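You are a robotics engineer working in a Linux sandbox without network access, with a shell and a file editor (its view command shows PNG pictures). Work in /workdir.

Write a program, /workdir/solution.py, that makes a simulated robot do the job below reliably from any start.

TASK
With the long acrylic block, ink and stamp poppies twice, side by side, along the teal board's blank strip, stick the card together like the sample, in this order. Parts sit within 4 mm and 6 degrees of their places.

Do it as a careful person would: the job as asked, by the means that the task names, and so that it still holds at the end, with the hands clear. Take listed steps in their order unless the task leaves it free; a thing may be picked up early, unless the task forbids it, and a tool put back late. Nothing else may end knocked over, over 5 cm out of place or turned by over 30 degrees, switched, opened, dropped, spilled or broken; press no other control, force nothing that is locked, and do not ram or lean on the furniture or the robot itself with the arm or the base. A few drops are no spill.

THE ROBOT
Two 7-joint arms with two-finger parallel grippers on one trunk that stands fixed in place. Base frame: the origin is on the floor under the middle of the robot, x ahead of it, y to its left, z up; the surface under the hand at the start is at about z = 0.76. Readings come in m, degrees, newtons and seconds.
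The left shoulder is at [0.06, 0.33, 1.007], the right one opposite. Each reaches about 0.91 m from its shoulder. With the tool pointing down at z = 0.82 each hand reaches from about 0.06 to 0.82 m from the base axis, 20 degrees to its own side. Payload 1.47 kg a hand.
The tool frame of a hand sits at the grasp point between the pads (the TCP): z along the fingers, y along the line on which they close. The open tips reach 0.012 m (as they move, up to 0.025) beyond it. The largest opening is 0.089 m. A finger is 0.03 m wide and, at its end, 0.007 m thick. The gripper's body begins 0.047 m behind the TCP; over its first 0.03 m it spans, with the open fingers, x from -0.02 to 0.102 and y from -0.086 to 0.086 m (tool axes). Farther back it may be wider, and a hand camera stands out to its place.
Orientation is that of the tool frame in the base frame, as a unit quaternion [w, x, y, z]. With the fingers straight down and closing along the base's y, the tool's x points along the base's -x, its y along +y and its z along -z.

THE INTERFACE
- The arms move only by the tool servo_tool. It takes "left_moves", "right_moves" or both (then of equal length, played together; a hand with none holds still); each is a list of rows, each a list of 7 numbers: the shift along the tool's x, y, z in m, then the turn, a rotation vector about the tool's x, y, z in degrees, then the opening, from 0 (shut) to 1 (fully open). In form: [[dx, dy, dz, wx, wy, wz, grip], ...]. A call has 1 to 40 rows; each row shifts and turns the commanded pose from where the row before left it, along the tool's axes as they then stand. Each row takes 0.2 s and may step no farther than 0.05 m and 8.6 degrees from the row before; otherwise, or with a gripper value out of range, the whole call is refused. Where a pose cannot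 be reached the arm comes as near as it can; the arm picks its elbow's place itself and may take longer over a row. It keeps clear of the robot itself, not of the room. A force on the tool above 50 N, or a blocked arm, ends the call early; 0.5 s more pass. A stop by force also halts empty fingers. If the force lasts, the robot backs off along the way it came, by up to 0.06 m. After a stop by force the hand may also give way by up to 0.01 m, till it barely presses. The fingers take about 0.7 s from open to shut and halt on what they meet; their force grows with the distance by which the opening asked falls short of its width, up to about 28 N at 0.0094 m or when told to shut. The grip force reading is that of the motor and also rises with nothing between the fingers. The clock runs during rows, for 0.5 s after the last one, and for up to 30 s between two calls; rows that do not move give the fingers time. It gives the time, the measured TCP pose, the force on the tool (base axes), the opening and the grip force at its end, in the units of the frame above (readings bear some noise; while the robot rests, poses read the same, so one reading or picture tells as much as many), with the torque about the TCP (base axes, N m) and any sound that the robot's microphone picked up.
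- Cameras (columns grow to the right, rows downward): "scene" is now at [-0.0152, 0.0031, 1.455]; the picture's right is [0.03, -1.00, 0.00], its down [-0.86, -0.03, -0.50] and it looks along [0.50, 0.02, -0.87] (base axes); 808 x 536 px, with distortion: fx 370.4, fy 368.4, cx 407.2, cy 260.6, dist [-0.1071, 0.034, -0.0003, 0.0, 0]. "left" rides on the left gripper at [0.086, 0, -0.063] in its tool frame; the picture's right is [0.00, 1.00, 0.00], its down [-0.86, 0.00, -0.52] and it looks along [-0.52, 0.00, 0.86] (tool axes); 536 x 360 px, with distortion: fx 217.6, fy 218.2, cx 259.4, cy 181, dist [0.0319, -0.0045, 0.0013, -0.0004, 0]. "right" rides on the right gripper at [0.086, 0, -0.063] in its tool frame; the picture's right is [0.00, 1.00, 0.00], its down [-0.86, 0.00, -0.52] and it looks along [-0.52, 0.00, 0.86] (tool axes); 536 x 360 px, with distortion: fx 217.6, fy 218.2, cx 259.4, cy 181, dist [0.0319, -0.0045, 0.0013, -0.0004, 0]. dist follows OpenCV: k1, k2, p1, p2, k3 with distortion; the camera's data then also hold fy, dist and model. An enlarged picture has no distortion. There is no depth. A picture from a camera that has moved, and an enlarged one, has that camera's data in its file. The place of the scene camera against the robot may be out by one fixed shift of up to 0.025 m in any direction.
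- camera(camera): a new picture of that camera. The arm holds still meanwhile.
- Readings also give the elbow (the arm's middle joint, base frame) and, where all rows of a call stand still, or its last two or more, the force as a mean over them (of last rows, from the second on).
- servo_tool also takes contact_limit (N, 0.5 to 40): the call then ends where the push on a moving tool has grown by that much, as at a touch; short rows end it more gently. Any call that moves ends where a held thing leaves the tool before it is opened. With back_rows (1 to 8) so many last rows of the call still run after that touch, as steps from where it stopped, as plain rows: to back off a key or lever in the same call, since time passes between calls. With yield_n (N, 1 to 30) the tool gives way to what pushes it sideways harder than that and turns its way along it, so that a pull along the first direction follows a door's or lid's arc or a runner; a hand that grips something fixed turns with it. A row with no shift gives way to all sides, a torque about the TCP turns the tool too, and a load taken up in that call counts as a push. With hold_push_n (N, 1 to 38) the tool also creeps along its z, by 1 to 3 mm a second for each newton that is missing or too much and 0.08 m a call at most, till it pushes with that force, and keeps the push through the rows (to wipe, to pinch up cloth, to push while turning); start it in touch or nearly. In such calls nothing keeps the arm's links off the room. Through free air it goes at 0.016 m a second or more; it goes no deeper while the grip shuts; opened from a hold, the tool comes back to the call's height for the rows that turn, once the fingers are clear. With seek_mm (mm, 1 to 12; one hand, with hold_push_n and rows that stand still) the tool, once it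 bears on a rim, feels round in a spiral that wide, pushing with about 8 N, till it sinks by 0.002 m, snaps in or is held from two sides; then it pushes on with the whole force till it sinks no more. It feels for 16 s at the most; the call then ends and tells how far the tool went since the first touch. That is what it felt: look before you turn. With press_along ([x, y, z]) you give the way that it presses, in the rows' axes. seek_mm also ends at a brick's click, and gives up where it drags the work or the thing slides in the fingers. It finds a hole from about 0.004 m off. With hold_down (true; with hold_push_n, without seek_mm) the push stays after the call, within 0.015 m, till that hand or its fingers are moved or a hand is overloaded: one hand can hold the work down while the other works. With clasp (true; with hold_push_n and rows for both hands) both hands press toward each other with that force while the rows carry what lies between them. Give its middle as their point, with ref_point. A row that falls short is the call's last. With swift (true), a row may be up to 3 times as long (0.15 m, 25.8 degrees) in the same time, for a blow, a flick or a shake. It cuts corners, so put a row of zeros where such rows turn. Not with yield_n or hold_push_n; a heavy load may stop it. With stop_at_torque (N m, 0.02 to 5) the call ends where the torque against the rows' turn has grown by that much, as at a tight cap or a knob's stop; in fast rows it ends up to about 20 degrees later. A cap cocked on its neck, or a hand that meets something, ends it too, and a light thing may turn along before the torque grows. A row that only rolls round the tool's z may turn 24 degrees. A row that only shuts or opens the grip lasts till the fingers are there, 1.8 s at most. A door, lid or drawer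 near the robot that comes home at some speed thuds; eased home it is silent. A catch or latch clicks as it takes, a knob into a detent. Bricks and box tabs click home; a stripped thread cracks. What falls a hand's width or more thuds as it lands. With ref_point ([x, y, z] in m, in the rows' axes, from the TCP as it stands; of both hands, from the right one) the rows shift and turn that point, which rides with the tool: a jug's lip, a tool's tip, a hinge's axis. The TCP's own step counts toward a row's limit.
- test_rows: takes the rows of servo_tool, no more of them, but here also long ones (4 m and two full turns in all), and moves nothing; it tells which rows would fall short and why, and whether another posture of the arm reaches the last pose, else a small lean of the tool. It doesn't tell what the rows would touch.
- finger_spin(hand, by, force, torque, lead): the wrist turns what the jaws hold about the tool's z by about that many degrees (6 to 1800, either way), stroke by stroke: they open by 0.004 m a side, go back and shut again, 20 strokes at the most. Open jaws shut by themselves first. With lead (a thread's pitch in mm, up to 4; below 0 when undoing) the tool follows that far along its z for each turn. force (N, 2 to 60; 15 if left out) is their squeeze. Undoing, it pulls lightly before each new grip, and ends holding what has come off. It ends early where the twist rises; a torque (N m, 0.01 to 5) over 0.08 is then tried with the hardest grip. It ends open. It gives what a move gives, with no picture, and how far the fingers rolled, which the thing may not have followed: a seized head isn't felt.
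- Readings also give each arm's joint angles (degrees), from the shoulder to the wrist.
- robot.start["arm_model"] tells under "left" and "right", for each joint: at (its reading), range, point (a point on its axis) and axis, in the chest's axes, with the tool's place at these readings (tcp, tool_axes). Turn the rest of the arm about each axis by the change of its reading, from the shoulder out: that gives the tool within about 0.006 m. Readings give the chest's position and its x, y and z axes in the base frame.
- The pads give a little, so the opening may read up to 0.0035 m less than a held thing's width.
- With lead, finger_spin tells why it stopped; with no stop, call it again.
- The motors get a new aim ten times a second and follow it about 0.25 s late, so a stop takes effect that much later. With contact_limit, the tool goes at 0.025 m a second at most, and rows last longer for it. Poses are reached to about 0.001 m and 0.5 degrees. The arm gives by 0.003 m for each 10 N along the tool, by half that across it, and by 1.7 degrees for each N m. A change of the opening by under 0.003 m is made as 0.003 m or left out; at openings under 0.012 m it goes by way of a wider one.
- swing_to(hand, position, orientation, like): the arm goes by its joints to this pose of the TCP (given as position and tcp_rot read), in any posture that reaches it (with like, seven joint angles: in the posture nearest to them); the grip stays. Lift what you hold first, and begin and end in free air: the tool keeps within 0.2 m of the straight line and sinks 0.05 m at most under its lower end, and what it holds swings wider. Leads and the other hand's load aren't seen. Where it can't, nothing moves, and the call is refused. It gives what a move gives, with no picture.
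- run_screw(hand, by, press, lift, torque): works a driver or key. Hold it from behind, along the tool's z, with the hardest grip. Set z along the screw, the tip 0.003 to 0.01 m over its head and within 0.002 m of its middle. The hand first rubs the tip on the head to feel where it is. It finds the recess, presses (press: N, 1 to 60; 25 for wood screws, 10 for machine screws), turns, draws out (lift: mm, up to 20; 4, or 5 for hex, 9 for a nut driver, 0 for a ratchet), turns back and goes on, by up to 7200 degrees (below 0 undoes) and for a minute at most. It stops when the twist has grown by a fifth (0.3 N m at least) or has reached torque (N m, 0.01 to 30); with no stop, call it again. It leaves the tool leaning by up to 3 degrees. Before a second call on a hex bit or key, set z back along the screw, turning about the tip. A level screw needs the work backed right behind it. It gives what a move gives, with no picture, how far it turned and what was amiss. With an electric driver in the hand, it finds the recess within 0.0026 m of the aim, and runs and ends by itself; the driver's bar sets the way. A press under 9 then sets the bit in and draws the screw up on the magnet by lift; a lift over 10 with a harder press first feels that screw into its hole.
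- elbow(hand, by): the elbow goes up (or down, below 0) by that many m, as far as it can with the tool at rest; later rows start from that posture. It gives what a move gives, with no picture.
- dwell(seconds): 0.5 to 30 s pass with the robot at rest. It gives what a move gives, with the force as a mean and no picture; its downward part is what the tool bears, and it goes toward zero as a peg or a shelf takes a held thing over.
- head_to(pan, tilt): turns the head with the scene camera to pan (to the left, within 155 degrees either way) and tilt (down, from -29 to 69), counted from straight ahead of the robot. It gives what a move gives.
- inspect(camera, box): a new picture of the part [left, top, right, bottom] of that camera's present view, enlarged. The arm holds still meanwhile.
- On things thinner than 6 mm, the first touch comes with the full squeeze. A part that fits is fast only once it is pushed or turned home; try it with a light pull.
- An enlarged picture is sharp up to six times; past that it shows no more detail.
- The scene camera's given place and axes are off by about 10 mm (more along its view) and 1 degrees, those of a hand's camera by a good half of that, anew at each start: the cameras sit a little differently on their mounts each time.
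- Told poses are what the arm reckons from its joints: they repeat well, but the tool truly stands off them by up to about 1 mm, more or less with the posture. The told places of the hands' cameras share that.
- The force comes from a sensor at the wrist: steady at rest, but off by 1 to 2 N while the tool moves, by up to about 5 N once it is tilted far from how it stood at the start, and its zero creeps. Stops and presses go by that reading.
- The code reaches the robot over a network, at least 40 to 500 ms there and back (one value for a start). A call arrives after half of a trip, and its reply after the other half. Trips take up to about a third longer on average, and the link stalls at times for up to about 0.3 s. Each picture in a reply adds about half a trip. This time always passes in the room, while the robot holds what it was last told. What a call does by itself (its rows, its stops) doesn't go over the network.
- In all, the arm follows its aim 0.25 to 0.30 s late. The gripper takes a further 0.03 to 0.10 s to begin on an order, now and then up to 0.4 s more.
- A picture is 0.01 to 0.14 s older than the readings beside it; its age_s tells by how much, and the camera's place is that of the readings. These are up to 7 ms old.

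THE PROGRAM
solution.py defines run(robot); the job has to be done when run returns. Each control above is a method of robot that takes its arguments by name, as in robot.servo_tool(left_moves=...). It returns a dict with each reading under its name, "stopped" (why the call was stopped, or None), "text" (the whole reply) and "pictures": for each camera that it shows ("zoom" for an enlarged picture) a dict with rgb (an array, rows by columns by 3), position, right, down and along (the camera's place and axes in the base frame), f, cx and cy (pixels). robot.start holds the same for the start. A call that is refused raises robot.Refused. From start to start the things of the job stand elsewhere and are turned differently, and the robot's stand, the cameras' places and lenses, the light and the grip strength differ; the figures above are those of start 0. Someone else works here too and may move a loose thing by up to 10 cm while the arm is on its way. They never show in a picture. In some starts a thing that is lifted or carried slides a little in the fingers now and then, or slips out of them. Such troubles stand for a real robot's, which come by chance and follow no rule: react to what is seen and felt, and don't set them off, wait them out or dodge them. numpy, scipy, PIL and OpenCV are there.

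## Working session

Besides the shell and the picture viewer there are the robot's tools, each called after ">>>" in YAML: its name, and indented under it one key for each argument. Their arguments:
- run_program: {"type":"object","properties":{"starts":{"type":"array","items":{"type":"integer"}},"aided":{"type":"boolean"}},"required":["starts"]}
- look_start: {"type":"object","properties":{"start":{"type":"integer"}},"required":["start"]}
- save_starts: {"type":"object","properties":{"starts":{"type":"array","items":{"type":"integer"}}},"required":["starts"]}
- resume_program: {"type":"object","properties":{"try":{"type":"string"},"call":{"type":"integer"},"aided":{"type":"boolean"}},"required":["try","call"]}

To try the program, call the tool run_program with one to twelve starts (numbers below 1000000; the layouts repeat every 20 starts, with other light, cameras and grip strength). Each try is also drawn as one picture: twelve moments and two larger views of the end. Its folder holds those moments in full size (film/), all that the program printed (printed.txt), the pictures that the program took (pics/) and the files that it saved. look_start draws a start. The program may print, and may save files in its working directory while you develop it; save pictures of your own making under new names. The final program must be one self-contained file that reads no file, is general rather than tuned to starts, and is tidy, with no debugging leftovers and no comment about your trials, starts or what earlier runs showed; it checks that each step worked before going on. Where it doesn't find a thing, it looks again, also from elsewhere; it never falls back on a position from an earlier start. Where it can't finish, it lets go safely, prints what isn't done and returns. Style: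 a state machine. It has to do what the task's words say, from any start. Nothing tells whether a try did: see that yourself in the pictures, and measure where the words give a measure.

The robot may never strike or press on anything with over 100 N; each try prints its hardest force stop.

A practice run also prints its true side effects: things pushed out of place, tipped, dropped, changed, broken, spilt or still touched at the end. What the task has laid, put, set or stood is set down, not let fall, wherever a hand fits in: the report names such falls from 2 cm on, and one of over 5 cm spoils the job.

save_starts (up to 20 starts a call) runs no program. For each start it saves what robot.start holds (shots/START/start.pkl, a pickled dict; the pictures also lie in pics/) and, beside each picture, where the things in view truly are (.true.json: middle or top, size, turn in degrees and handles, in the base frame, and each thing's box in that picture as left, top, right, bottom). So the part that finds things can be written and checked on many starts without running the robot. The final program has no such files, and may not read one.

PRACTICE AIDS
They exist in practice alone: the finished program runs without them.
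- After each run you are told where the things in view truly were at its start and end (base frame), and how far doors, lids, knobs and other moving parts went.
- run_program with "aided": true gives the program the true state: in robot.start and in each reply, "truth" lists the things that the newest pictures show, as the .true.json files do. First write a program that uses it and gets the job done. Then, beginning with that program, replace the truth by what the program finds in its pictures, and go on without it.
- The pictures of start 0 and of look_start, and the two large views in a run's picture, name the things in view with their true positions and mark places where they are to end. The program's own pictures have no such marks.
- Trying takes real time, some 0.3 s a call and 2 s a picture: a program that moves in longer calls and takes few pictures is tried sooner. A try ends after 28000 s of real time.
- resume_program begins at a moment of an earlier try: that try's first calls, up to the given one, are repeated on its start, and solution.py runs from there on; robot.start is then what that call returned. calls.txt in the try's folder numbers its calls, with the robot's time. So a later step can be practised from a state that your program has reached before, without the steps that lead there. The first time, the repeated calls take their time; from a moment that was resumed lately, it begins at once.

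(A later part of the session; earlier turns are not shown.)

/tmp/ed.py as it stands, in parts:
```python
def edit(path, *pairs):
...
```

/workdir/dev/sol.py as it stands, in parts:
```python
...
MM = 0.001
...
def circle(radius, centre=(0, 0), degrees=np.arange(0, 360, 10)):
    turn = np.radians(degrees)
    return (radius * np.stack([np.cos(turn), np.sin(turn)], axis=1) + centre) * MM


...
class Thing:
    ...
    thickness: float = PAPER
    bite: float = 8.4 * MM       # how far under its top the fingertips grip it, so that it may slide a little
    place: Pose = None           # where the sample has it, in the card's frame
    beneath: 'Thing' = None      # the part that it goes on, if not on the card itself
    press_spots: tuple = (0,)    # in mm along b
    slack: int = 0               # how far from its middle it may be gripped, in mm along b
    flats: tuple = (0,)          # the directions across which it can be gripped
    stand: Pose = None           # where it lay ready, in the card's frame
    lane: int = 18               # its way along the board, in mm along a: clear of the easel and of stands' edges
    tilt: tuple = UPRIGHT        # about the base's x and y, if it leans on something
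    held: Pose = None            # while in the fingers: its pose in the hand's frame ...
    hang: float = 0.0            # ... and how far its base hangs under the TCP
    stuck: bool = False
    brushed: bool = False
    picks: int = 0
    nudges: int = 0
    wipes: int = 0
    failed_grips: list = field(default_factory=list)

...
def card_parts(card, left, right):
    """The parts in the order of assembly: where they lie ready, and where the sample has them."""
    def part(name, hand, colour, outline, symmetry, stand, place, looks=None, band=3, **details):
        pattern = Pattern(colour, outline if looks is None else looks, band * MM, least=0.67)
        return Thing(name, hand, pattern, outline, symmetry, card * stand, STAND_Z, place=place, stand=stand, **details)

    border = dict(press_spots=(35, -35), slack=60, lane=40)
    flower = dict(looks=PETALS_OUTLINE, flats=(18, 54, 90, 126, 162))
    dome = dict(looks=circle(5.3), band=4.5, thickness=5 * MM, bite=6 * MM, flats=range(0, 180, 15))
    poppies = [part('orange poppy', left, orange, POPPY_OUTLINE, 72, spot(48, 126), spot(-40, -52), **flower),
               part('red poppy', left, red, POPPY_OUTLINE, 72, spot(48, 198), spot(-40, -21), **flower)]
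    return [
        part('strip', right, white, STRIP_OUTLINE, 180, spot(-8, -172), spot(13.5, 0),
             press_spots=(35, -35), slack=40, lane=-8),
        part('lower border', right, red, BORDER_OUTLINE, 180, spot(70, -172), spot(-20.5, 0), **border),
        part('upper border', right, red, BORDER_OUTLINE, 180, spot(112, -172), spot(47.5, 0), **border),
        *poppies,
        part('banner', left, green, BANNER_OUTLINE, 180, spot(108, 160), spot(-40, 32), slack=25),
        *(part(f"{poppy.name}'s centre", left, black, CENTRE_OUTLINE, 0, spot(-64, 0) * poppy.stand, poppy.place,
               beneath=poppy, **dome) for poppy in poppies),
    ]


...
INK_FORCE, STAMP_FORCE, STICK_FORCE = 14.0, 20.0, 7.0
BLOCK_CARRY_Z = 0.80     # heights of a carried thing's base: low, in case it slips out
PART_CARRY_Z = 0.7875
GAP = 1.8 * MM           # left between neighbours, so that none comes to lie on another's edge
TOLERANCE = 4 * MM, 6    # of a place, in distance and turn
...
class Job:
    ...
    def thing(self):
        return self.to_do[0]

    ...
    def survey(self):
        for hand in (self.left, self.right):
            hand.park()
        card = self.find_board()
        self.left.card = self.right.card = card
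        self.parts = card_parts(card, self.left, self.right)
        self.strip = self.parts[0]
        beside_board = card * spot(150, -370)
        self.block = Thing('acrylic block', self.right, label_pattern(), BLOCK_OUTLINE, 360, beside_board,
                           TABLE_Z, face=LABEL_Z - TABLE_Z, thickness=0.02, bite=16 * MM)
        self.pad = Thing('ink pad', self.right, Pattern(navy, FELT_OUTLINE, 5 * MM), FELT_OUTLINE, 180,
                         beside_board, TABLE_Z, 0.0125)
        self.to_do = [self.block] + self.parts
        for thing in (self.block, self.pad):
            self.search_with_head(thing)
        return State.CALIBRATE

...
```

```bash
cd /workdir/dev/parts; sed -n 300,790p p5_job.py
```

```text
            undone.append('the block may not be back in its place')
        undone += [f'the {part.name} is not stuck on' for part in self.parts if not part.stuck]
        undone += self.flaws
        print('Not done: ' + '; '.join(undone) + '.' if undone else 'The card is stamped and stuck together.')

    # ------------------------------------------------------------ finding things

    def find_board(self):
        """The card's rough pose, from the teal board in the head's picture."""
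        pattern = Pattern(teal, BOARD_OUTLINE, 24 * MM, 3 * MM, least=0.5)
        for pan, tilt in ((None, None), (0, 60), (20, 50), (-20, 50)):
            if pan is not None:
                self.robot.head_to(pan=pan, tilt=tilt)
            view = View(self.robot.camera(camera='scene')['pictures']['scene'])
            card, quality = match(view, pattern, Pose((0.45, 0)), BOARD_Z, 0.35, 30)
            if quality >= pattern.least:
                return card
        raise Setback('the teal board is not in sight')

    def calibrate_hand(self, hand):
        """Feel the card's height, then fit the camera's mount to views of the card from three sides."""
        hand.fly(hand.card * spot(0, 0, 90 * hand.sign), 1.0, OPEN)
        card, quality = match(hand.look(), self.card_pattern, hand.card, CARD_Z, 0.08, 10)
        if quality < self.card_pattern.least:
            raise Setback('the card is not in sight')
        z = CARD_Z + tip_reach(0)
        hand.fly(card * spot(-10, 0, 90 * hand.sign), z + 0.025, 0)
        if not hand.touch(z - 0.02):
            raise Setback('the card was not felt')
        hand.level += hand.position[2] - z
        hand.follow()
        hand.rise_to(z + 0.02)
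        sightings = []
        for turn, z in ((90, 0.85), (90, 0.935), (170, 0.935), (10, 0.935)):
            hand.fly(card * spot(-10, 0, turn * hand.sign), z, OPEN)
            view = View(hand.look().picture)
            pose, quality = match(view, self.card_pattern, card, CARD_Z, 0.05, 10)
            if quality >= self.card_pattern.least:
                sightings.append((view, pose))
        fix, card, agreement = fit_camera(sightings) if len(sightings) >= 3 else (None, None, 0)
        if agreement < 0.6:
            raise Setback('the views of the card do not agree')
        hand.fix, hand.card = fix, card

    def card_has_moved(self, hand, view):
        """Over the card, bring its pose up to date from a view; True if it was far off."""
        old = hand.card
        if depth_in(CARD_OUTLINE, old.local(hand.pose.xy)) < 0:
            return False
        for part in self.parts:
            if part.held is None:
                self.hide_part(view, hand, part)
        card = fit_card(view, old) or self.seek_card(hand)
        for either in (self.left, self.right):
            either.card = card * old.inverse() * either.card
        for part in self.parts:
            if part is not self.thing:
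                part.pose = card * old.inverse() * part.pose
        return not card.close_to(old, 4 * MM, 3)

    def seek_card(self, hand):
        """Find the card anew, from high above."""
        card = hand.card
        for reach, turn in ((0.12, 30), (0.02, 5)):
            hand.fly(card * spot(-10, 0, 90 * hand.sign), TRAVEL_Z)
            view = self.look_past_load(hand)
            card, quality = match(view, self.card_pattern, card, CARD_Z, reach, turn)
        if quality < self.card_pattern.least:
            raise Setback('the card is not in sight')
        return fit_card(view, card) or card

    def head_view(self, pose, half):
        """An enlarged picture from the head of the square around a pose."""
        whole = View(self.robot.camera(camera='scene')['pictures']['scene'])
        corners = whole.project(lift(pose.xy + rectangle(2, 2) / MM * half, BOARD_Z))
        size = np.array(whole.clear.shape[::-1])
        low = np.clip(corners.min(axis=0), 0, size - 40)
        box = [int(value) for value in (*low, *np.clip(corners.max(axis=0), low + 40, size))]
        return View(self.robot.inspect(camera='scene', box=box)['pictures']['zoom'])

    def look_past_load(self, hand):
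        """A view from a hand, without the thing that it carries."""
        view, load, z = hand.look(), self.thing, hand.position[2]
        if load.held is not None:
            view.hide(prism((hand.pose * load.held).at(1.05 * load.outline), z - load.depth,
                            z - load.hang + load.thickness))
        return view

    def look_for(self, thing):
        return self.hide_lookalikes(self.look_past_load(thing.hand), thing)

    def hide_lookalikes(self, view, thing):
        if thing.place is not None:
            for part in self.parts:
                if part is not thing and part.pattern.colour is thing.pattern.colour:
                    self.hide_part(view, thing.hand, part)
        return view

    def hide_part(self, view, hand, part):
        view.hide(prism(self.seen_by(hand, part).at(part.outline), part.base, part.base + part.thickness))

    def locate(self, thing):
        """Bring a thing's pose up to date from close by; returns the view that shows it."""
        for _ in range(4):
            if self.block.held is not None:
                self.go_beside(thing)
            else:
                thing.hand.fly(self.best_grip(thing)[0], self.look_height(thing), self.opening_for(thing))
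            view = self.look_for(thing)
            pose, _ = thing.find_in(view, thing.pose, thing.base, 0.03, 12)
            if pose is None:
                self.search(thing)
                continue
            as_expected = pose.close_to(thing.pose, 6 * MM, 8)
            thing.pose = pose
            if as_expected:
                return view
            self.measure_base(thing)
        raise Setback(f'the {thing.name} is not seen clearly')

    def search(self, thing):
        """Look for a thing from above, from several sides, and at last with the head."""
        hand, last, thing.tilt = thing.hand, thing.pose, UPRIGHT
        yaw = hand.yaw if self.block.held is not None else hand.card.yaw + 90 * hand.sign
        supports = (TABLE_Z,) if thing is self.pad else (TABLE_Z, CARD_Z, STAND_Z)
        for a, back in ((0, 0.03), (0.04, 0.11), (0.04, -0.06)):
            hand.fly(Pose(last.xy + (a, 0), yaw) * Pose((-back, 0)), TRAVEL_Z)
            if self.spot_in(self.look_for(thing), thing, last, 0.13, supports):
                break
        else:
            hand.park()
            self.search_with_head(thing)
        self.measure_base(thing)

    def search_with_head(self, thing):
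        for x, y in ((0, 0), (0.2, 0), (0, -0.25), (0, 0.25), (0.2, -0.25), (0.2, 0.25)):
            middle = Pose(thing.pose.xy + (x, y), thing.pose.yaw)
            view = self.hide_lookalikes(self.head_view(middle, 0.2), thing)
            if self.spot_in(view, thing, middle, 0.2, (thing.base,)):
                return
        raise Setback(f'the {thing.name} is nowhere in sight')

    def spot_in(self, view, thing, middle, reach, supports):
        """Search a wide area of a view, at any turn; True if the thing is there."""
        easel = thing.hand.card.at(EASEL_OUTLINE)
        view.hide(prism(easel, BOARD_Z, EASEL_Z))
        if thing is self.pad:                        # in shadow, the board looks like its felt
            view.hide(prism(thing.hand.card.at(BOARD_OUTLINE), TABLE_Z, BOARD_Z))
        finds = [(*thing.find_in(view, middle, base, reach, 180), base) for base in supports]
        pose, _, base = max(finds, key=lambda find: find[1])
        if pose is None or depth_in(easel, pose.xy) > -15 * MM:
            return False
        thing.pose, thing.base = pose, base
        return True

    def measure_base(self, thing):
        """Find what a thing lies on: at its true height, views from two sides agree on its place."""
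        if thing is self.pad:
            return
        hand, views, thing.tilt = thing.hand, [], UPRIGHT
        for side in (1, -1):
            if self.block.held is not None:
                self.go_beside(thing, 20 * MM * (side - 1))
            else:
                grip = self.best_grip(thing)[0]
                hand.fly(grip * spot(-20, 0) if side < 0 else grip * spot(20, 0), thing.base + 0.12)
            views.append(self.look_for(thing))
        finds = []
        for base in (base for base in SUPPORTS if base > self.floor_under(thing) - MM):
            (first, quality), (second, other) = (thing.find_in(view, thing.pose, base, 0.03, 12) for view in views)
            if first and second:
                finds.append((first.distance(second) / MM - 5 * (quality + other), base, second))
        if finds:
            _, thing.base, thing.pose = min(finds, key=lambda find: find[0])
        if thing is self.block and self.label_photo:                     # once dropped, it may lean on something
            pose, z, tilt, quality = fit_tilted(views, self.label_photo, thing.pose, thing.base + thing.face)
            if quality >= self.label_photo.least:
                thing.pose, thing.base = pose, max(z - thing.face, TABLE_Z)
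                thing.tilt = tilt if np.hypot(*tilt) > 3 else UPRIGHT

    def watch_block(self):
        """See how the block sits now; its label's size in the picture tells how far it has slid."""
        hand, block = self.right, self.block
        self.check_held(block)
        view, near = hand.look(), hand.pose * block.held

        def fit(hang):
            return *match(view, self.label_photo, near, hand.position[2] - hang + block.face, 0.014, 6), hang

        best = fit(block.hang)
        for step in (MM, -MM):
            while (other := fit(best[2] + step))[1] > best[1] + 0.002:
                best = other
        if best[1] >= self.label_photo.least:
            block.held, block.hang = hand.pose.inverse() * best[0], best[2]

    def check_held(self, thing):
        if not thing.hand.holding:
            raise Setback(f'the {thing.name} slipped out')

    def judge_prints(self, view):
        for number, place in enumerate(PRINT_PLACES, 1):
            place = self.strip.pose * place
            found, _ = match(view, self.print_pattern, place, self.strip.base + PAPER, 12 * MM, 8)
            if not found.close_to(place, *TOLERANCE):
                self.flaws.append(f'print {number} is off its place')

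    # ------------------------------------------------------------ planning

    def other_hand(self):
        return self.left if self.thing.hand is self.right else self.right

    def seen_by(self, hand, part):
        return hand.card * part.hand.card.inverse() * part.pose

    def in_place(self, part, distance, degrees):
        place = part.hand.card * part.place
        return part.pose.close_to(place, distance, degrees if part.symmetry else 180, part.symmetry or 360)

    def opening_for(self, thing):
        return OPEN if thing is self.block else thing.width + 12 * MM

    def look_height(self, thing):
        return max(thing.base, BOARD_Z) + 0.058

    def carry_height(self, thing):
        return thing.depth + max(BLOCK_CARRY_Z if thing is self.block else PART_CARRY_Z, thing.base + 8 * MM)

    def stuck_outlines(self, hand, level=CARD_Z):
        """The outlines of the stuck parts that stand above a level."""
        return [self.seen_by(hand, part).at(part.outline) for part in self.parts
                if part.stuck and part.base + part.thickness > level + MM]

    def floor_under(self, thing):
        """The highest level that is sure to lie under a thing's middle."""
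        card = thing.hand.card
        levels = [(card.at(BOARD_OUTLINE), BOARD_Z), (card.at(CARD_OUTLINE), CARD_Z)]
        levels += [(outline, CARD_Z + PAPER) for outline in self.stuck_outlines(thing.hand) if not thing.stuck]
        return max((z for outline, z in levels if depth_in(outline, thing.pose.xy) > 4 * MM), default=TABLE_Z)

    def finger_room(self, thing, pose, outlines):
        """How far the fingertips beside a thing stay from these outlines, with the hand at this pose."""
        across = thing.width / 2 / MM + 7
        return min(clearance(pose.at(rectangle(30, 12, (0, side * across))), outlines) for side in (1, -1))

    def best_grip(self, thing):
        """The hand's pose for taking a thing, and the room that its fingers have there."""
        hand = thing.hand
        others = [part for part in self.parts if part is not thing]
        in_the_way = [self.seen_by(hand, part).at(part.outline) for part in others
                      if part.base + part.face > thing.base + MM]
        if thing.base < STAND_Z or thing.failed_grips:
            in_the_way += [(hand.card * part.stand).at((0.75, 0.9) * part.outline) for part in self.parts]
        if thing.base < BRACKET_Z - MM or thing.failed_grips:
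            in_the_way += [hand.card.at(outline) for outline in BRACKET_OUTLINES]
        choices = []
        for grip in thing.grips():
            pose = (thing.pose * grip).turned_towards(162 * hand.sign, 360)
            if not 35 <= hand.sign * pose.yaw <= 290:
                continue
            room = self.finger_room(thing, pose, in_the_way)
            from_easel = clearance(pose.at(CAMERA_OUTLINE), [hand.card.at(EASEL_OUTLINE)])
            failures = sum(pose.close_to(failed, 12 * MM, 15) for failed in thing.failed_grips)
            merit = (min(room, MM) + 3 * min(from_easel, 6 * MM) - 2 * MM * failures
                     - 0.05 * np.linalg.norm(grip.xy) - 0.002 * MM * abs(pose.yaw - 90 * hand.sign))
            choices.append((merit, pose, room))
        return max(choices, key=lambda choice: choice[0])[1:]

    def aim_for(self, part):
        """The part's place, eased away from the neighbours that are stuck already."""
        hand = part.hand
        place = hand.card * part.place
        if part.beneath:
            return Pose((place.xy + part.beneath.pose.xy) / 2, place.yaw)
        neighbours = self.stuck_outlines(hand)
        changes = [(a, 0, yaw) for a in np.arange(-1.75, 2, 0.25) for yaw in (-1, -0.5, 0, 0.5, 1)]
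        changes.sort(key=lambda change: np.dot((1, 0, 0.3), np.abs(change)))
        poses = [place * spot(*change) for change in changes]
        return max(poses, key=lambda pose: round(min(clearance(pose.at(part.outline), neighbours), GAP), 4))

    def hand_pose(self, thing, pose):
        """Where the hand has to be for the thing in it to have this pose."""
        return (pose * thing.held.inverse()).turned_towards(162 * thing.hand.sign, 360)

    # ------------------------------------------------------------ handling

    def grip_block(self, pose):
        """Close the fingers across the block, tilted as it is."""
        block, hand = self.block, self.right
        bite = block.bite if block.tilt == UPRIGHT else 0.75 * block.bite
        hang = block.thickness + tip_reach(block.width) - bite
        up = tipped(block.tilt).apply((0, 0, 1))
        tips = lift(pose.xy, block.base + block.face) + (hang - block.face - tip_reach(OPEN)) * up
        over, z = Pose(tips[:2], pose.yaw), tips[2] + tip_reach(OPEN) + bite
        hand.fly(over, z + 0.025, OPEN)
        hand.settle(over, z + 5 * MM if block.tilt == UPRIGHT else z + 0.02)
        if block.tilt != UPRIGHT:
            hand.lean(tuple(block.tilt @ rot2(pose.yaw)))
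        lowest = tips[2] + tip_reach(OPEN) * up[2]
        if hand.touch(lowest):
            swing = tip_reach(block.width) - tip_reach(OPEN) if block.tilt == UPRIGHT else 0.0
            if hand.position[2] + swing > lowest + 4 * MM:
                raise Setback('the fingers landed on something at the block')
            hand.shift((0, 0, swing))
        self.close_on(block, 0, pose, hang + hand.position[2] - lowest)
        block.tilt = UPRIGHT
        if self.block_step is State.STAMP:
            self.block_step = State.INK

    def grip_part(self, part, pose):
        """Close the fingers across a part; on a flat top, pinch it with their corners and ease it off."""
        hand = part.hand
        pinch = part.thickness == PAPER and (part.base < STAND_Z or len(part.failed_grips) > 1)
        top = part.base + part.thickness + tip_reach(part.width)         # the hand's height with the tips at its top
        hand.fly(pose, top + 0.02, self.opening_for(part))
        if pinch:
            top += 2 * MM
            hand.settle(pose * Pose((-0.8 * TIPS_CORNER, 0)), top + 6 * MM)
            hand.lean((0, PINCH_LEAN))
            pose = hand.pose
        else:
            hand.settle(pose, top + 5 * MM)
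        if hand.touch(top - part.bite):
            swing = tip_reach(part.width) - tip_reach(hand.opening)      # the tips sink as they close
            if hand.position[2] + swing > top + MM:
                raise Setback(f'the fingers landed on something at the {part.name}')
            hand.shift((0, 0, swing - pinch * PINCH_SINK))
        self.close_on(part, part.width - 4 * MM, pose)
        part.brushed, part.nudges = False, 0
        view = self.hide_lookalikes(hand.look(), part)
        seen, _ = part.find_in(view, hand.pose * part.held, part.base, 8 * MM, 12)
        if seen is not None:                         # the pads have set its turn, but not its place
            part.held = Pose(hand.pose.local(seen.xy), part.held.yaw)
        if pinch:
            self.lift_alone(part)

    def close_on(self, thing, opening, pose, hang=None):
        hand = thing.hand
        hand.set_opening(opening)
        if not hand.holding:
            raise Setback(f'the fingers missed the {thing.name}')
        thing.failed_grips.clear()
        thing.held, thing.hang = pose.inverse() * thing.pose, hang or hand.position[2] - thing.base

    def take_up(self, thing):
        """Lift the thing in the hand for carrying; returns the state that goes on with it."""
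        hand = thing.hand
        hand.rise_to(self.carry_height(thing))
        if thing is not self.block:
            return State.LAY
        if hand.leaning != UPRIGHT:
            hand.lean(UPRIGHT)
        self.watch_block()
        if hand.read('finger_gap') < thing.width - 6 * MM:
            hand.touch(TABLE_Z + thing.depth)
            self.release(thing, TABLE_Z)
            raise Setback('the block has rolled over in the fingers')
        return self.block_step

    def go_beside(self, thing, farther=0.0):
        """With the block in hand, go where the camera sees past it to a thing."""
        hand = self.right
        over = self.hand_pose(self.block, Pose(thing.pose.xy, hand.card.yaw))
        aside = (0.09 if thing is self.pad else 0.07) + farther
        hand.rise_to(self.carry_height(self.block))
        hand.move((Pose(over.at((5 * MM, 0)) + rot2(hand.card.yaw) @ (aside, 0), over.yaw),
                   self.carry_height(self.block)))

    def carry(self, thing, pose):
        """Carry a thing low over a pose."""
        hand, z = thing.hand, self.carry_height(thing)
        hand.rise_to(z)
        goal = self.hand_pose(thing, pose)
        here, there = hand.card.inverse() * hand.pose, hand.card.inverse() * goal
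        if thing is not self.block and abs(here.xy[1] - there.xy[1]) > 0.03:
            hand.move(*((hand.card * Pose((thing.lane * MM, end.xy[1]), end.yaw), z) for end in (here, there)))
        hand.move((goal, z))

    def bring_block(self, pose, base):
        """Carry the block over a pose, and lower it to base until it is seen to hang just there."""
        hand, block = self.right, self.block
        self.carry(block, pose)
        self.watch_block()
        for _ in range(3):
            hang = block.hang
            hand.settle(self.hand_pose(block, pose), base + block.depth)
            self.watch_block()
            if abs(block.hang - hang) < 1.5 * MM and (hand.pose * block.held).close_to(pose, 1 * MM, 1.5):
                break

    def set_stamp_on(self, pose, level):
        """Lower the stamp straight down until it touches what lies at this pose and level."""
        self.bring_block(pose, level + 6 * MM)
        if not self.right.touch(level + self.block.hang - 4 * MM):
            raise Setback('the stamp met nothing')

    def press_stamp(self, force, seconds):
        """From a touch, press and lift the block, again if its stamp stays behind; True once the stamp is up."""
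        hand, block = self.right, self.block
        low = hand.position[2]
        for _ in range(3):
            hand.press(force, seconds)
            hand.rise_to(self.carry_height(block))
            self.check_held(block)
            view, near = hand.look(), hand.pose * block.held
            resting, lifted = (match(view, self.label_photo, near, z - block.hang + block.face, 0.014, 6)[1]
                               for z in (low, hand.position[2]))
            if resting < max(lifted, self.label_photo.least):
                return True
            if not hand.touch(low - 4 * MM):
                break
        self.flaws.append('the stamp has come off the block')
        return False

    def poise(self, hand, xy):
        """Bring the shut fingertips just over a point of the card, without swinging the camera round."""
        if hand.opening > 0:
            hand.set_opening(0)
        pose = Pose(xy, hand.card.yaw + 90).turned_towards(hand.yaw, 180)
        z = self.thing.base + self.thing.thickness + 6 * MM + tip_reach(0)
        hand.rise_to(z)
        hand.settle(pose, z)

    def sweep(self, start, end, level):
        """Move the shut fingertips gently from start to end at this level, unless something is in their way."""
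        hand = self.thing.hand
        self.poise(hand, start)
        if not hand.touch(level + tip_reach(0)):
            hand.shift(lift(end - start, 0), contact_limit=3.0)
            hand.shift(lift(2 * MM * (start - end) / np.linalg.norm(start - end), 0))

    def marks_around(self, part):
        """How the card looks around the fingertips that are over a part."""
        hand, corner = part.hand, CARD_OUTLINE.max(axis=0)
        around = np.clip(hand.card.local(hand.pose.xy) + rectangle(70, 70), -corner, corner)
        return photo_pattern(hand.look(), around, hand.card, CARD_Z + PAPER)

    def stays_behind(self, part, marks):
        """With the fingertips just raised from a part: True if neither the card nor the part comes up with them."""
        hand = part.hand
        view = hand.look()
        resting, *lifted = (match(view, marks, hand.card, CARD_Z + PAPER + rise * MM, 0.7 * MM, 0)[1]
                            for rise in (0, 3, 4.5, 6))
        if resting < max(lifted):
            return False
        hand.rise_to(self.look_height(part))
        view, rise = self.look_for(part), hand.position[2] - tip_reach(0) - part.base - part.thickness
        resting, lifted = (part.find_in(view, part.pose, base, 8 * MM, 6)[1] for base in (part.base, part.base + rise))
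        return resting > max(lifted, 0.5)

    def lift_alone(self, part):
        """Lift a part gently off a flat top; put it down again if it is held fast or the card comes up with it."""
        hand, low = part.hand, part.hand.position[2]
        held_fast = hand.shift((0, 0, self.carry_height(part) - hand.aim[2]), contact_limit=15.0)
        if held_fast or not self.card_stays(part, hand.position[2] - low):
            hand.touch(low - MM)
            self.release(part, part.base)
            if self.strip.stuck and self.strip not in self.to_do:
                self.to_do.insert(1, self.strip)     # it may have come loose
            raise Setback(f'the {part.name} does not come up alone')

    def card_stays(self, part, rise):
        """With a part just lifted by rise: True unless the card or its strip is seen to have risen too."""
        hand = part.hand
        if clearance(part.pose.at(part.outline), [hand.card.at(CARD_OUTLINE)]) > 0:
            return True
        view = self.look_past_load(hand)
        layers = [(self.card_pattern, hand.card, CARD_Z)]
        if self.strip.stuck:
            layers.append((self.strip.pattern, self.seen_by(hand, self.strip), CARD_Z + PAPER))
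        for pattern, pose, z in layers:
            resting, *lifted = (match(view, pattern, pose, z + share * rise, 4 * MM, 2)[1] for share in (0, 0.5, 1))
            if resting < max(lifted) - 0.02:
                return False
        return True

    def release(self, thing, base):
        hand = thing.hand
        thing.pose, thing.base, thing.held = hand.pose * thing.held, base, None
        hand.set_opening(OPEN if thing is self.block else thing.width + 8 * MM)
        hand.rise_to(self.look_height(thing))


def run(robot):
    Job(robot).run()
```

```bash
cd /workdir/dev && cp -r parts parts_v98 && PYTHONPATH=/workdir/dev python3 - <<'E'
from ed import edit
edit('parts/p3_things.py',
 ("""    lane: int = 18               # its way along the board, in mm along a: clear of the easel and of stands' edges
""","""    lane: int = 18               # its way along the board, in mm along a: clear of the easel and of stands' edges
    carry_z: float = 0.7875      # of its lowest point or the fingertips on the way: low, in case it slips out
"""),
 ("""    dome = dict(looks=circle(5.3), band=4.5, thickness=5 * MM, bite=6 * MM, flats=range(0, 180, 15))
""","""    dome = dict(looks=circle(5.3), band=4.5, thickness=5 * MM, bite=6 * MM, flats=range(0, 180, 15), carry_z=0.782)
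"""))
edit('parts/p5_job.py',
 ("""BLOCK_CARRY_Z = 0.80     # heights of a carried thing's base: low, in case it slips out
PART_CARRY_Z = 0.7875
""",""),
 ("thickness=0.02, bite=16 * MM)","thickness=0.02, bite=16 * MM, carry_z=0.80)"),
 ("max(BLOCK_CARRY_Z if thing is self.block else PART_CARRY_Z, thing.base + 8 * MM)","max(thing.carry_z, thing.base + 3 * MM)"))
E
grep -n "CARRY_Z" parts/* wrap.py droptest*.py stop_after.py; ./build.sh; awk 'length>120' sol.py; cat wrap.py | head -120
```

```text
1525 sol.py


# ======== development wrapper
import time as _time, pickle as _pickle
_log = open('log.txt', 'w')
def _L(*a):
    print(*a, file=_log); _log.flush()
Pose.__repr__ = lambda s: f'({s.xy[0]*1000:.1f},{s.xy[1]*1000:.1f},{s.yaw:.1f})'
class _Spy:
    def __init__(s, robot):
        s._r = robot; s.start = robot.start; s.Refused = robot.Refused; s.n = 0; s.pics = 0; s.T = {}; s.clock = 0; s.note(robot.start)
    def note(s, r):
        seen = {}
        for t in r.get('truth', []) or []:
            if t['name'] == 'cream card base': s.card = t
            seen.setdefault(t['name'], []).append((*[round(v * 1000) for v in t['centre']], round(t.get('yaw') or 0), round(t.get('tilt') or 0)))
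        for k, vs in seen.items():
            old = s.T.setdefault(k, [])
            for v in vs:
                if not any(np.abs(np.subtract(v, o)).max() < (1 if 'acrylic' not in k and 'pad' not in k else 3) for o in old[-6:]):
                    if any(w in k for w in ('acrylic','blank strip','border','banner','poppy c','paper poppy','easel','teal','cream')) or k=='black ink pad': _L(f'      true {k}: {v}')
                    old.append(v)
    def __getattr__(s, name):
        def call(**kw):
            r = getattr(s._r, name)(**kw); s.n += 1
            s.clock = r.get('clock', s.clock)
            if name in ('camera', 'inspect'): s.pics += 1; _L(f'   pic {s.pics} call {s.n}')
            if r.get('stopped') and 'changed by' not in r['stopped']: _L('   STOP', s.n, r['stopped'])
            for l in r['text'].split('\n'):
                if 'sound' in l or 'heard' in l or 'microphone' in l: _L('   SOUND', l[:150])
            s.note(r); return r
        return call
def _trace(cls, name, before=None, after=None):
    f = getattr(cls, name)
    def g(self, *a, **k):
        if before: before(self, *a, **k)
        try: r = f(self, *a, **k)
        except Setback as e:
            if before: _L('   SETBACK', name, e)
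            raise
        if after: after(self, r, *a, **k)
        return r
    setattr(cls, name, g)
for _s in State:
    if _s is not State.DONE:
        _trace(Job, _s.name.lower(), lambda j, _n=_s.name: _L(f'{_n} {j.to_do[0].name if j.to_do else ""} call {j.robot.n} t {j.robot.clock} cpu {_time.process_time():.0f}'))
_r1 = lambda v: np.round(v, 1).tolist()
_trace(Thing, 'find_in', None, lambda t, r, view, near, base, reach, turn: _L(f'   see {t.name} {r[0]} q {r[1]:.2f} near {near} base {base*1000:.1f}' + (f' card {t.hand.card.inverse()*r[0]}' if r[0] else '')))
_trace(Hand, 'settle', None, lambda h, r, pose, z: _L(f'   settle off {_r1((h.position-lift(pose.xy,z))*1000)} yaw {h.pose.yaw-pose.yaw:.1f} n {h.robot.n} j7 {h.read("joint angles")[6]}'))
_trace(Hand, 'touch', None, lambda h, r, low: _L(f'   touch {r} at {_r1(h.position*1000)} tip {(h.position[2]-tip_reach(h.read("finger_gap")))*1000:.1f} low {low*1000:.1f} F {_r1(h.read("force")-h.tare)}'))
_trace(Hand, 'set_opening', None, lambda h, r, o: _L(f'   open {o*1000:.1f} gap {h.read("finger_gap")*1000:.1f} gf {h.read("grasp_force")} at {_r1(h.position*1000)} F {h.read("force").tolist()}'))
_trace(Job, 'calibrate_hand', None, lambda j, r, h: _L(f'   cal {h.side} {h.card} level {h.level*1000:.1f} fix {_r1(h.fix*1000)}'))
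_held = lambda j, r, t=None: (t := t or j.block) and _L(f'   held {t.held} hang {t.hang*1000:.1f} gap {t.hand.read("finger_gap")*1000:.1f} gf {t.hand.read("grasp_force")}')
_trace(Job, 'grip_part', None, lambda j, r, t, p: _held(j, r, t)); _trace(Job, 'watch_block', None, _held)
_trace(Job, 'aim_for', None, lambda j, r, t: _L(f'   aim {t.hand.card.inverse()*r}'))
_press = Hand.press
def _p(h, force, seconds, rest=0.0):
    send, p0, out = h.send, h.position, []
    def s2(rows, **k):
        r = send(rows, **k); out.append(f'{_r1((h.position-p0)*1000)}{_r1(h.read("force")-h.tare)}'); return r
    h.send = s2
    try: _press(h, force, seconds, rest)
    finally: del h.send; _L('   press', len(out), ' '.join(out[-2:]).replace(', ', ','))
Hand.press = _p
_match = match
def match(view, pattern, near, z, reach, turn):
    r = _match(view, pattern, near, z, reach, turn)
    if pattern.colour in (pale, teal) or pattern.least == 0.4: _L(f'   match {pattern.colour.__name__} {r[0]} rel {near.inverse()*r[0]} q {r[1]:.2f}')
    if turn == 0 and reach < MM: _L(f'   lift {z*1000:.1f} q {r[1]:.2f}')
    return r
_trace(Job, 'stays_behind', None, lambda j, r, p, m: r or _L('   CLING'))
_trace(Hand, 'dab', None, lambda h, r, f: _L(f'   dab {r} tip {(h.position[2]-tip_reach(0))*1000:.1f} {h.reading["text"][:200]!r}'))
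def _final(job, robot):
    if 'truth' not in robot.start: return
    r = job.robot.camera(camera='scene'); c = job.robot.card; card = Pose(c['centre'][:2], c['yaw'] + 90); out = []
    goals = {'blank strip': [(13.5, 0)], 'red dotted border': [(47.5, 0), (-20.5, 0)], 'green banner': [(-40, 32)], 'red paper poppy': [(-40, -21)],
             'orange paper poppy': [(-40, -52)], 'black poppy centre': [(-40, -21), (-40, -52)]}
    for t in r['truth']:
        if t['name'] in goals:
            p = card.local(t['centre'][:2]) * 1000; g = min(goals[t['name']], key=lambda g: np.linalg.norm(p - g))
            out.append(f"{t['name'].split()[0][:3]}{t['name'].split()[-1][:3]} {p[0]-g[0]:.0f},{p[1]-g[1]:.0f},{t['yaw']-c['yaw']:.0f},z{t['centre'][2]*1000-772:.0f}")
    _L('FINAL card', c['centre'], c['yaw'], '|', ' | '.join(out))
def run(robot):
    job = Job(_Spy(robot))
    try: job.run()
    finally:
        try: _final(job, robot)
        except Exception as e: _L('no final', repr(e))
        _L('END', job.robot.n, job.robot.pics, job.robot.clock)
        _pickle.dump({h.side: (h.fix, h.level, h.card and (h.card.xy, h.card.yaw)) for h in (job.left, job.right)}, open('cal.pkl', 'wb'))
_fit = fit_card
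def fit_card(view, near):
    r = _fit(view, near); _L(f'   cardfit {r} rel {r and near.inverse()*r}'); return r
_find = Job.find
def _f(j):
    r = _find(j); t = j.thing
    if t.place is not None and t.base < STAND_Z - MM:
        o = [j.seen_by(t.hand, p).at(p.outline) for p in j.parts if p.stuck and p is not t and p is not t.beneath and not p.beneath]
        _L(f'   LAID {t.name} pressed {t.stuck} err {(t.hand.card*t.place).inverse()*t.pose} gap {clearance(t.pose.at(t.outline), o)*1000:.1f}')
    return r
Job.find = _f
_shift = Hand.shift
def _sh(h, by, **k):
    r = _shift(h, by, **k)
    if k.get('contact_limit') == 3.0: _L(f'   sweep {_r1(np.asarray(by)*1000)} stop {r} at {_r1(h.card.local(h.position[:2])*1000)} z {h.position[2]*1000-25.3:.1f} F {_r1(h.push)}')
    return r
Hand.shift = _sh
def _bonds(j):
    h = j.left; out = []
    names = {'strip': 'blank strip', 'lower border': 'red dotted border', 'banner': 'green banner', 'red poppy': 'red paper poppy', 'orange poppy': 'orange paper poppy'}
    def rel(p):
        T = j.robot._r.camera(camera='left')['truth']; c = [t for t in T if t['name'] == 'cream card base'][0]; card = Pose(c['centre'][:2], c['yaw'] + 90)
        qs = [card.local(t['centre'][:2]) for t in T if t['name'] == names.get(p.name, 'black poppy centre')]
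        return min(qs, key=lambda q: np.linalg.norm(q - p.place.xy)) * 1000 if qs else np.full(2, np.nan)
    h.fly(h.card * spot(-30, 0, 90), 0.83, 0)
    for p in (j.parts[6], j.parts[7], j.parts[5], j.parts[3], j.parts[4], j.parts[1], j.parts[0]):
        if not p.stuck: continue
        j.to_do = [p]; p.hand = h if p.hand is h else p.hand
        pose = j.seen_by(h, p); R = rot2(h.card.yaw)
        if p.slack >= 40: start, d = pose.xy + R @ (-3 * MM * (p.slack > 40), 87 * MM), -R[:, 1]
```

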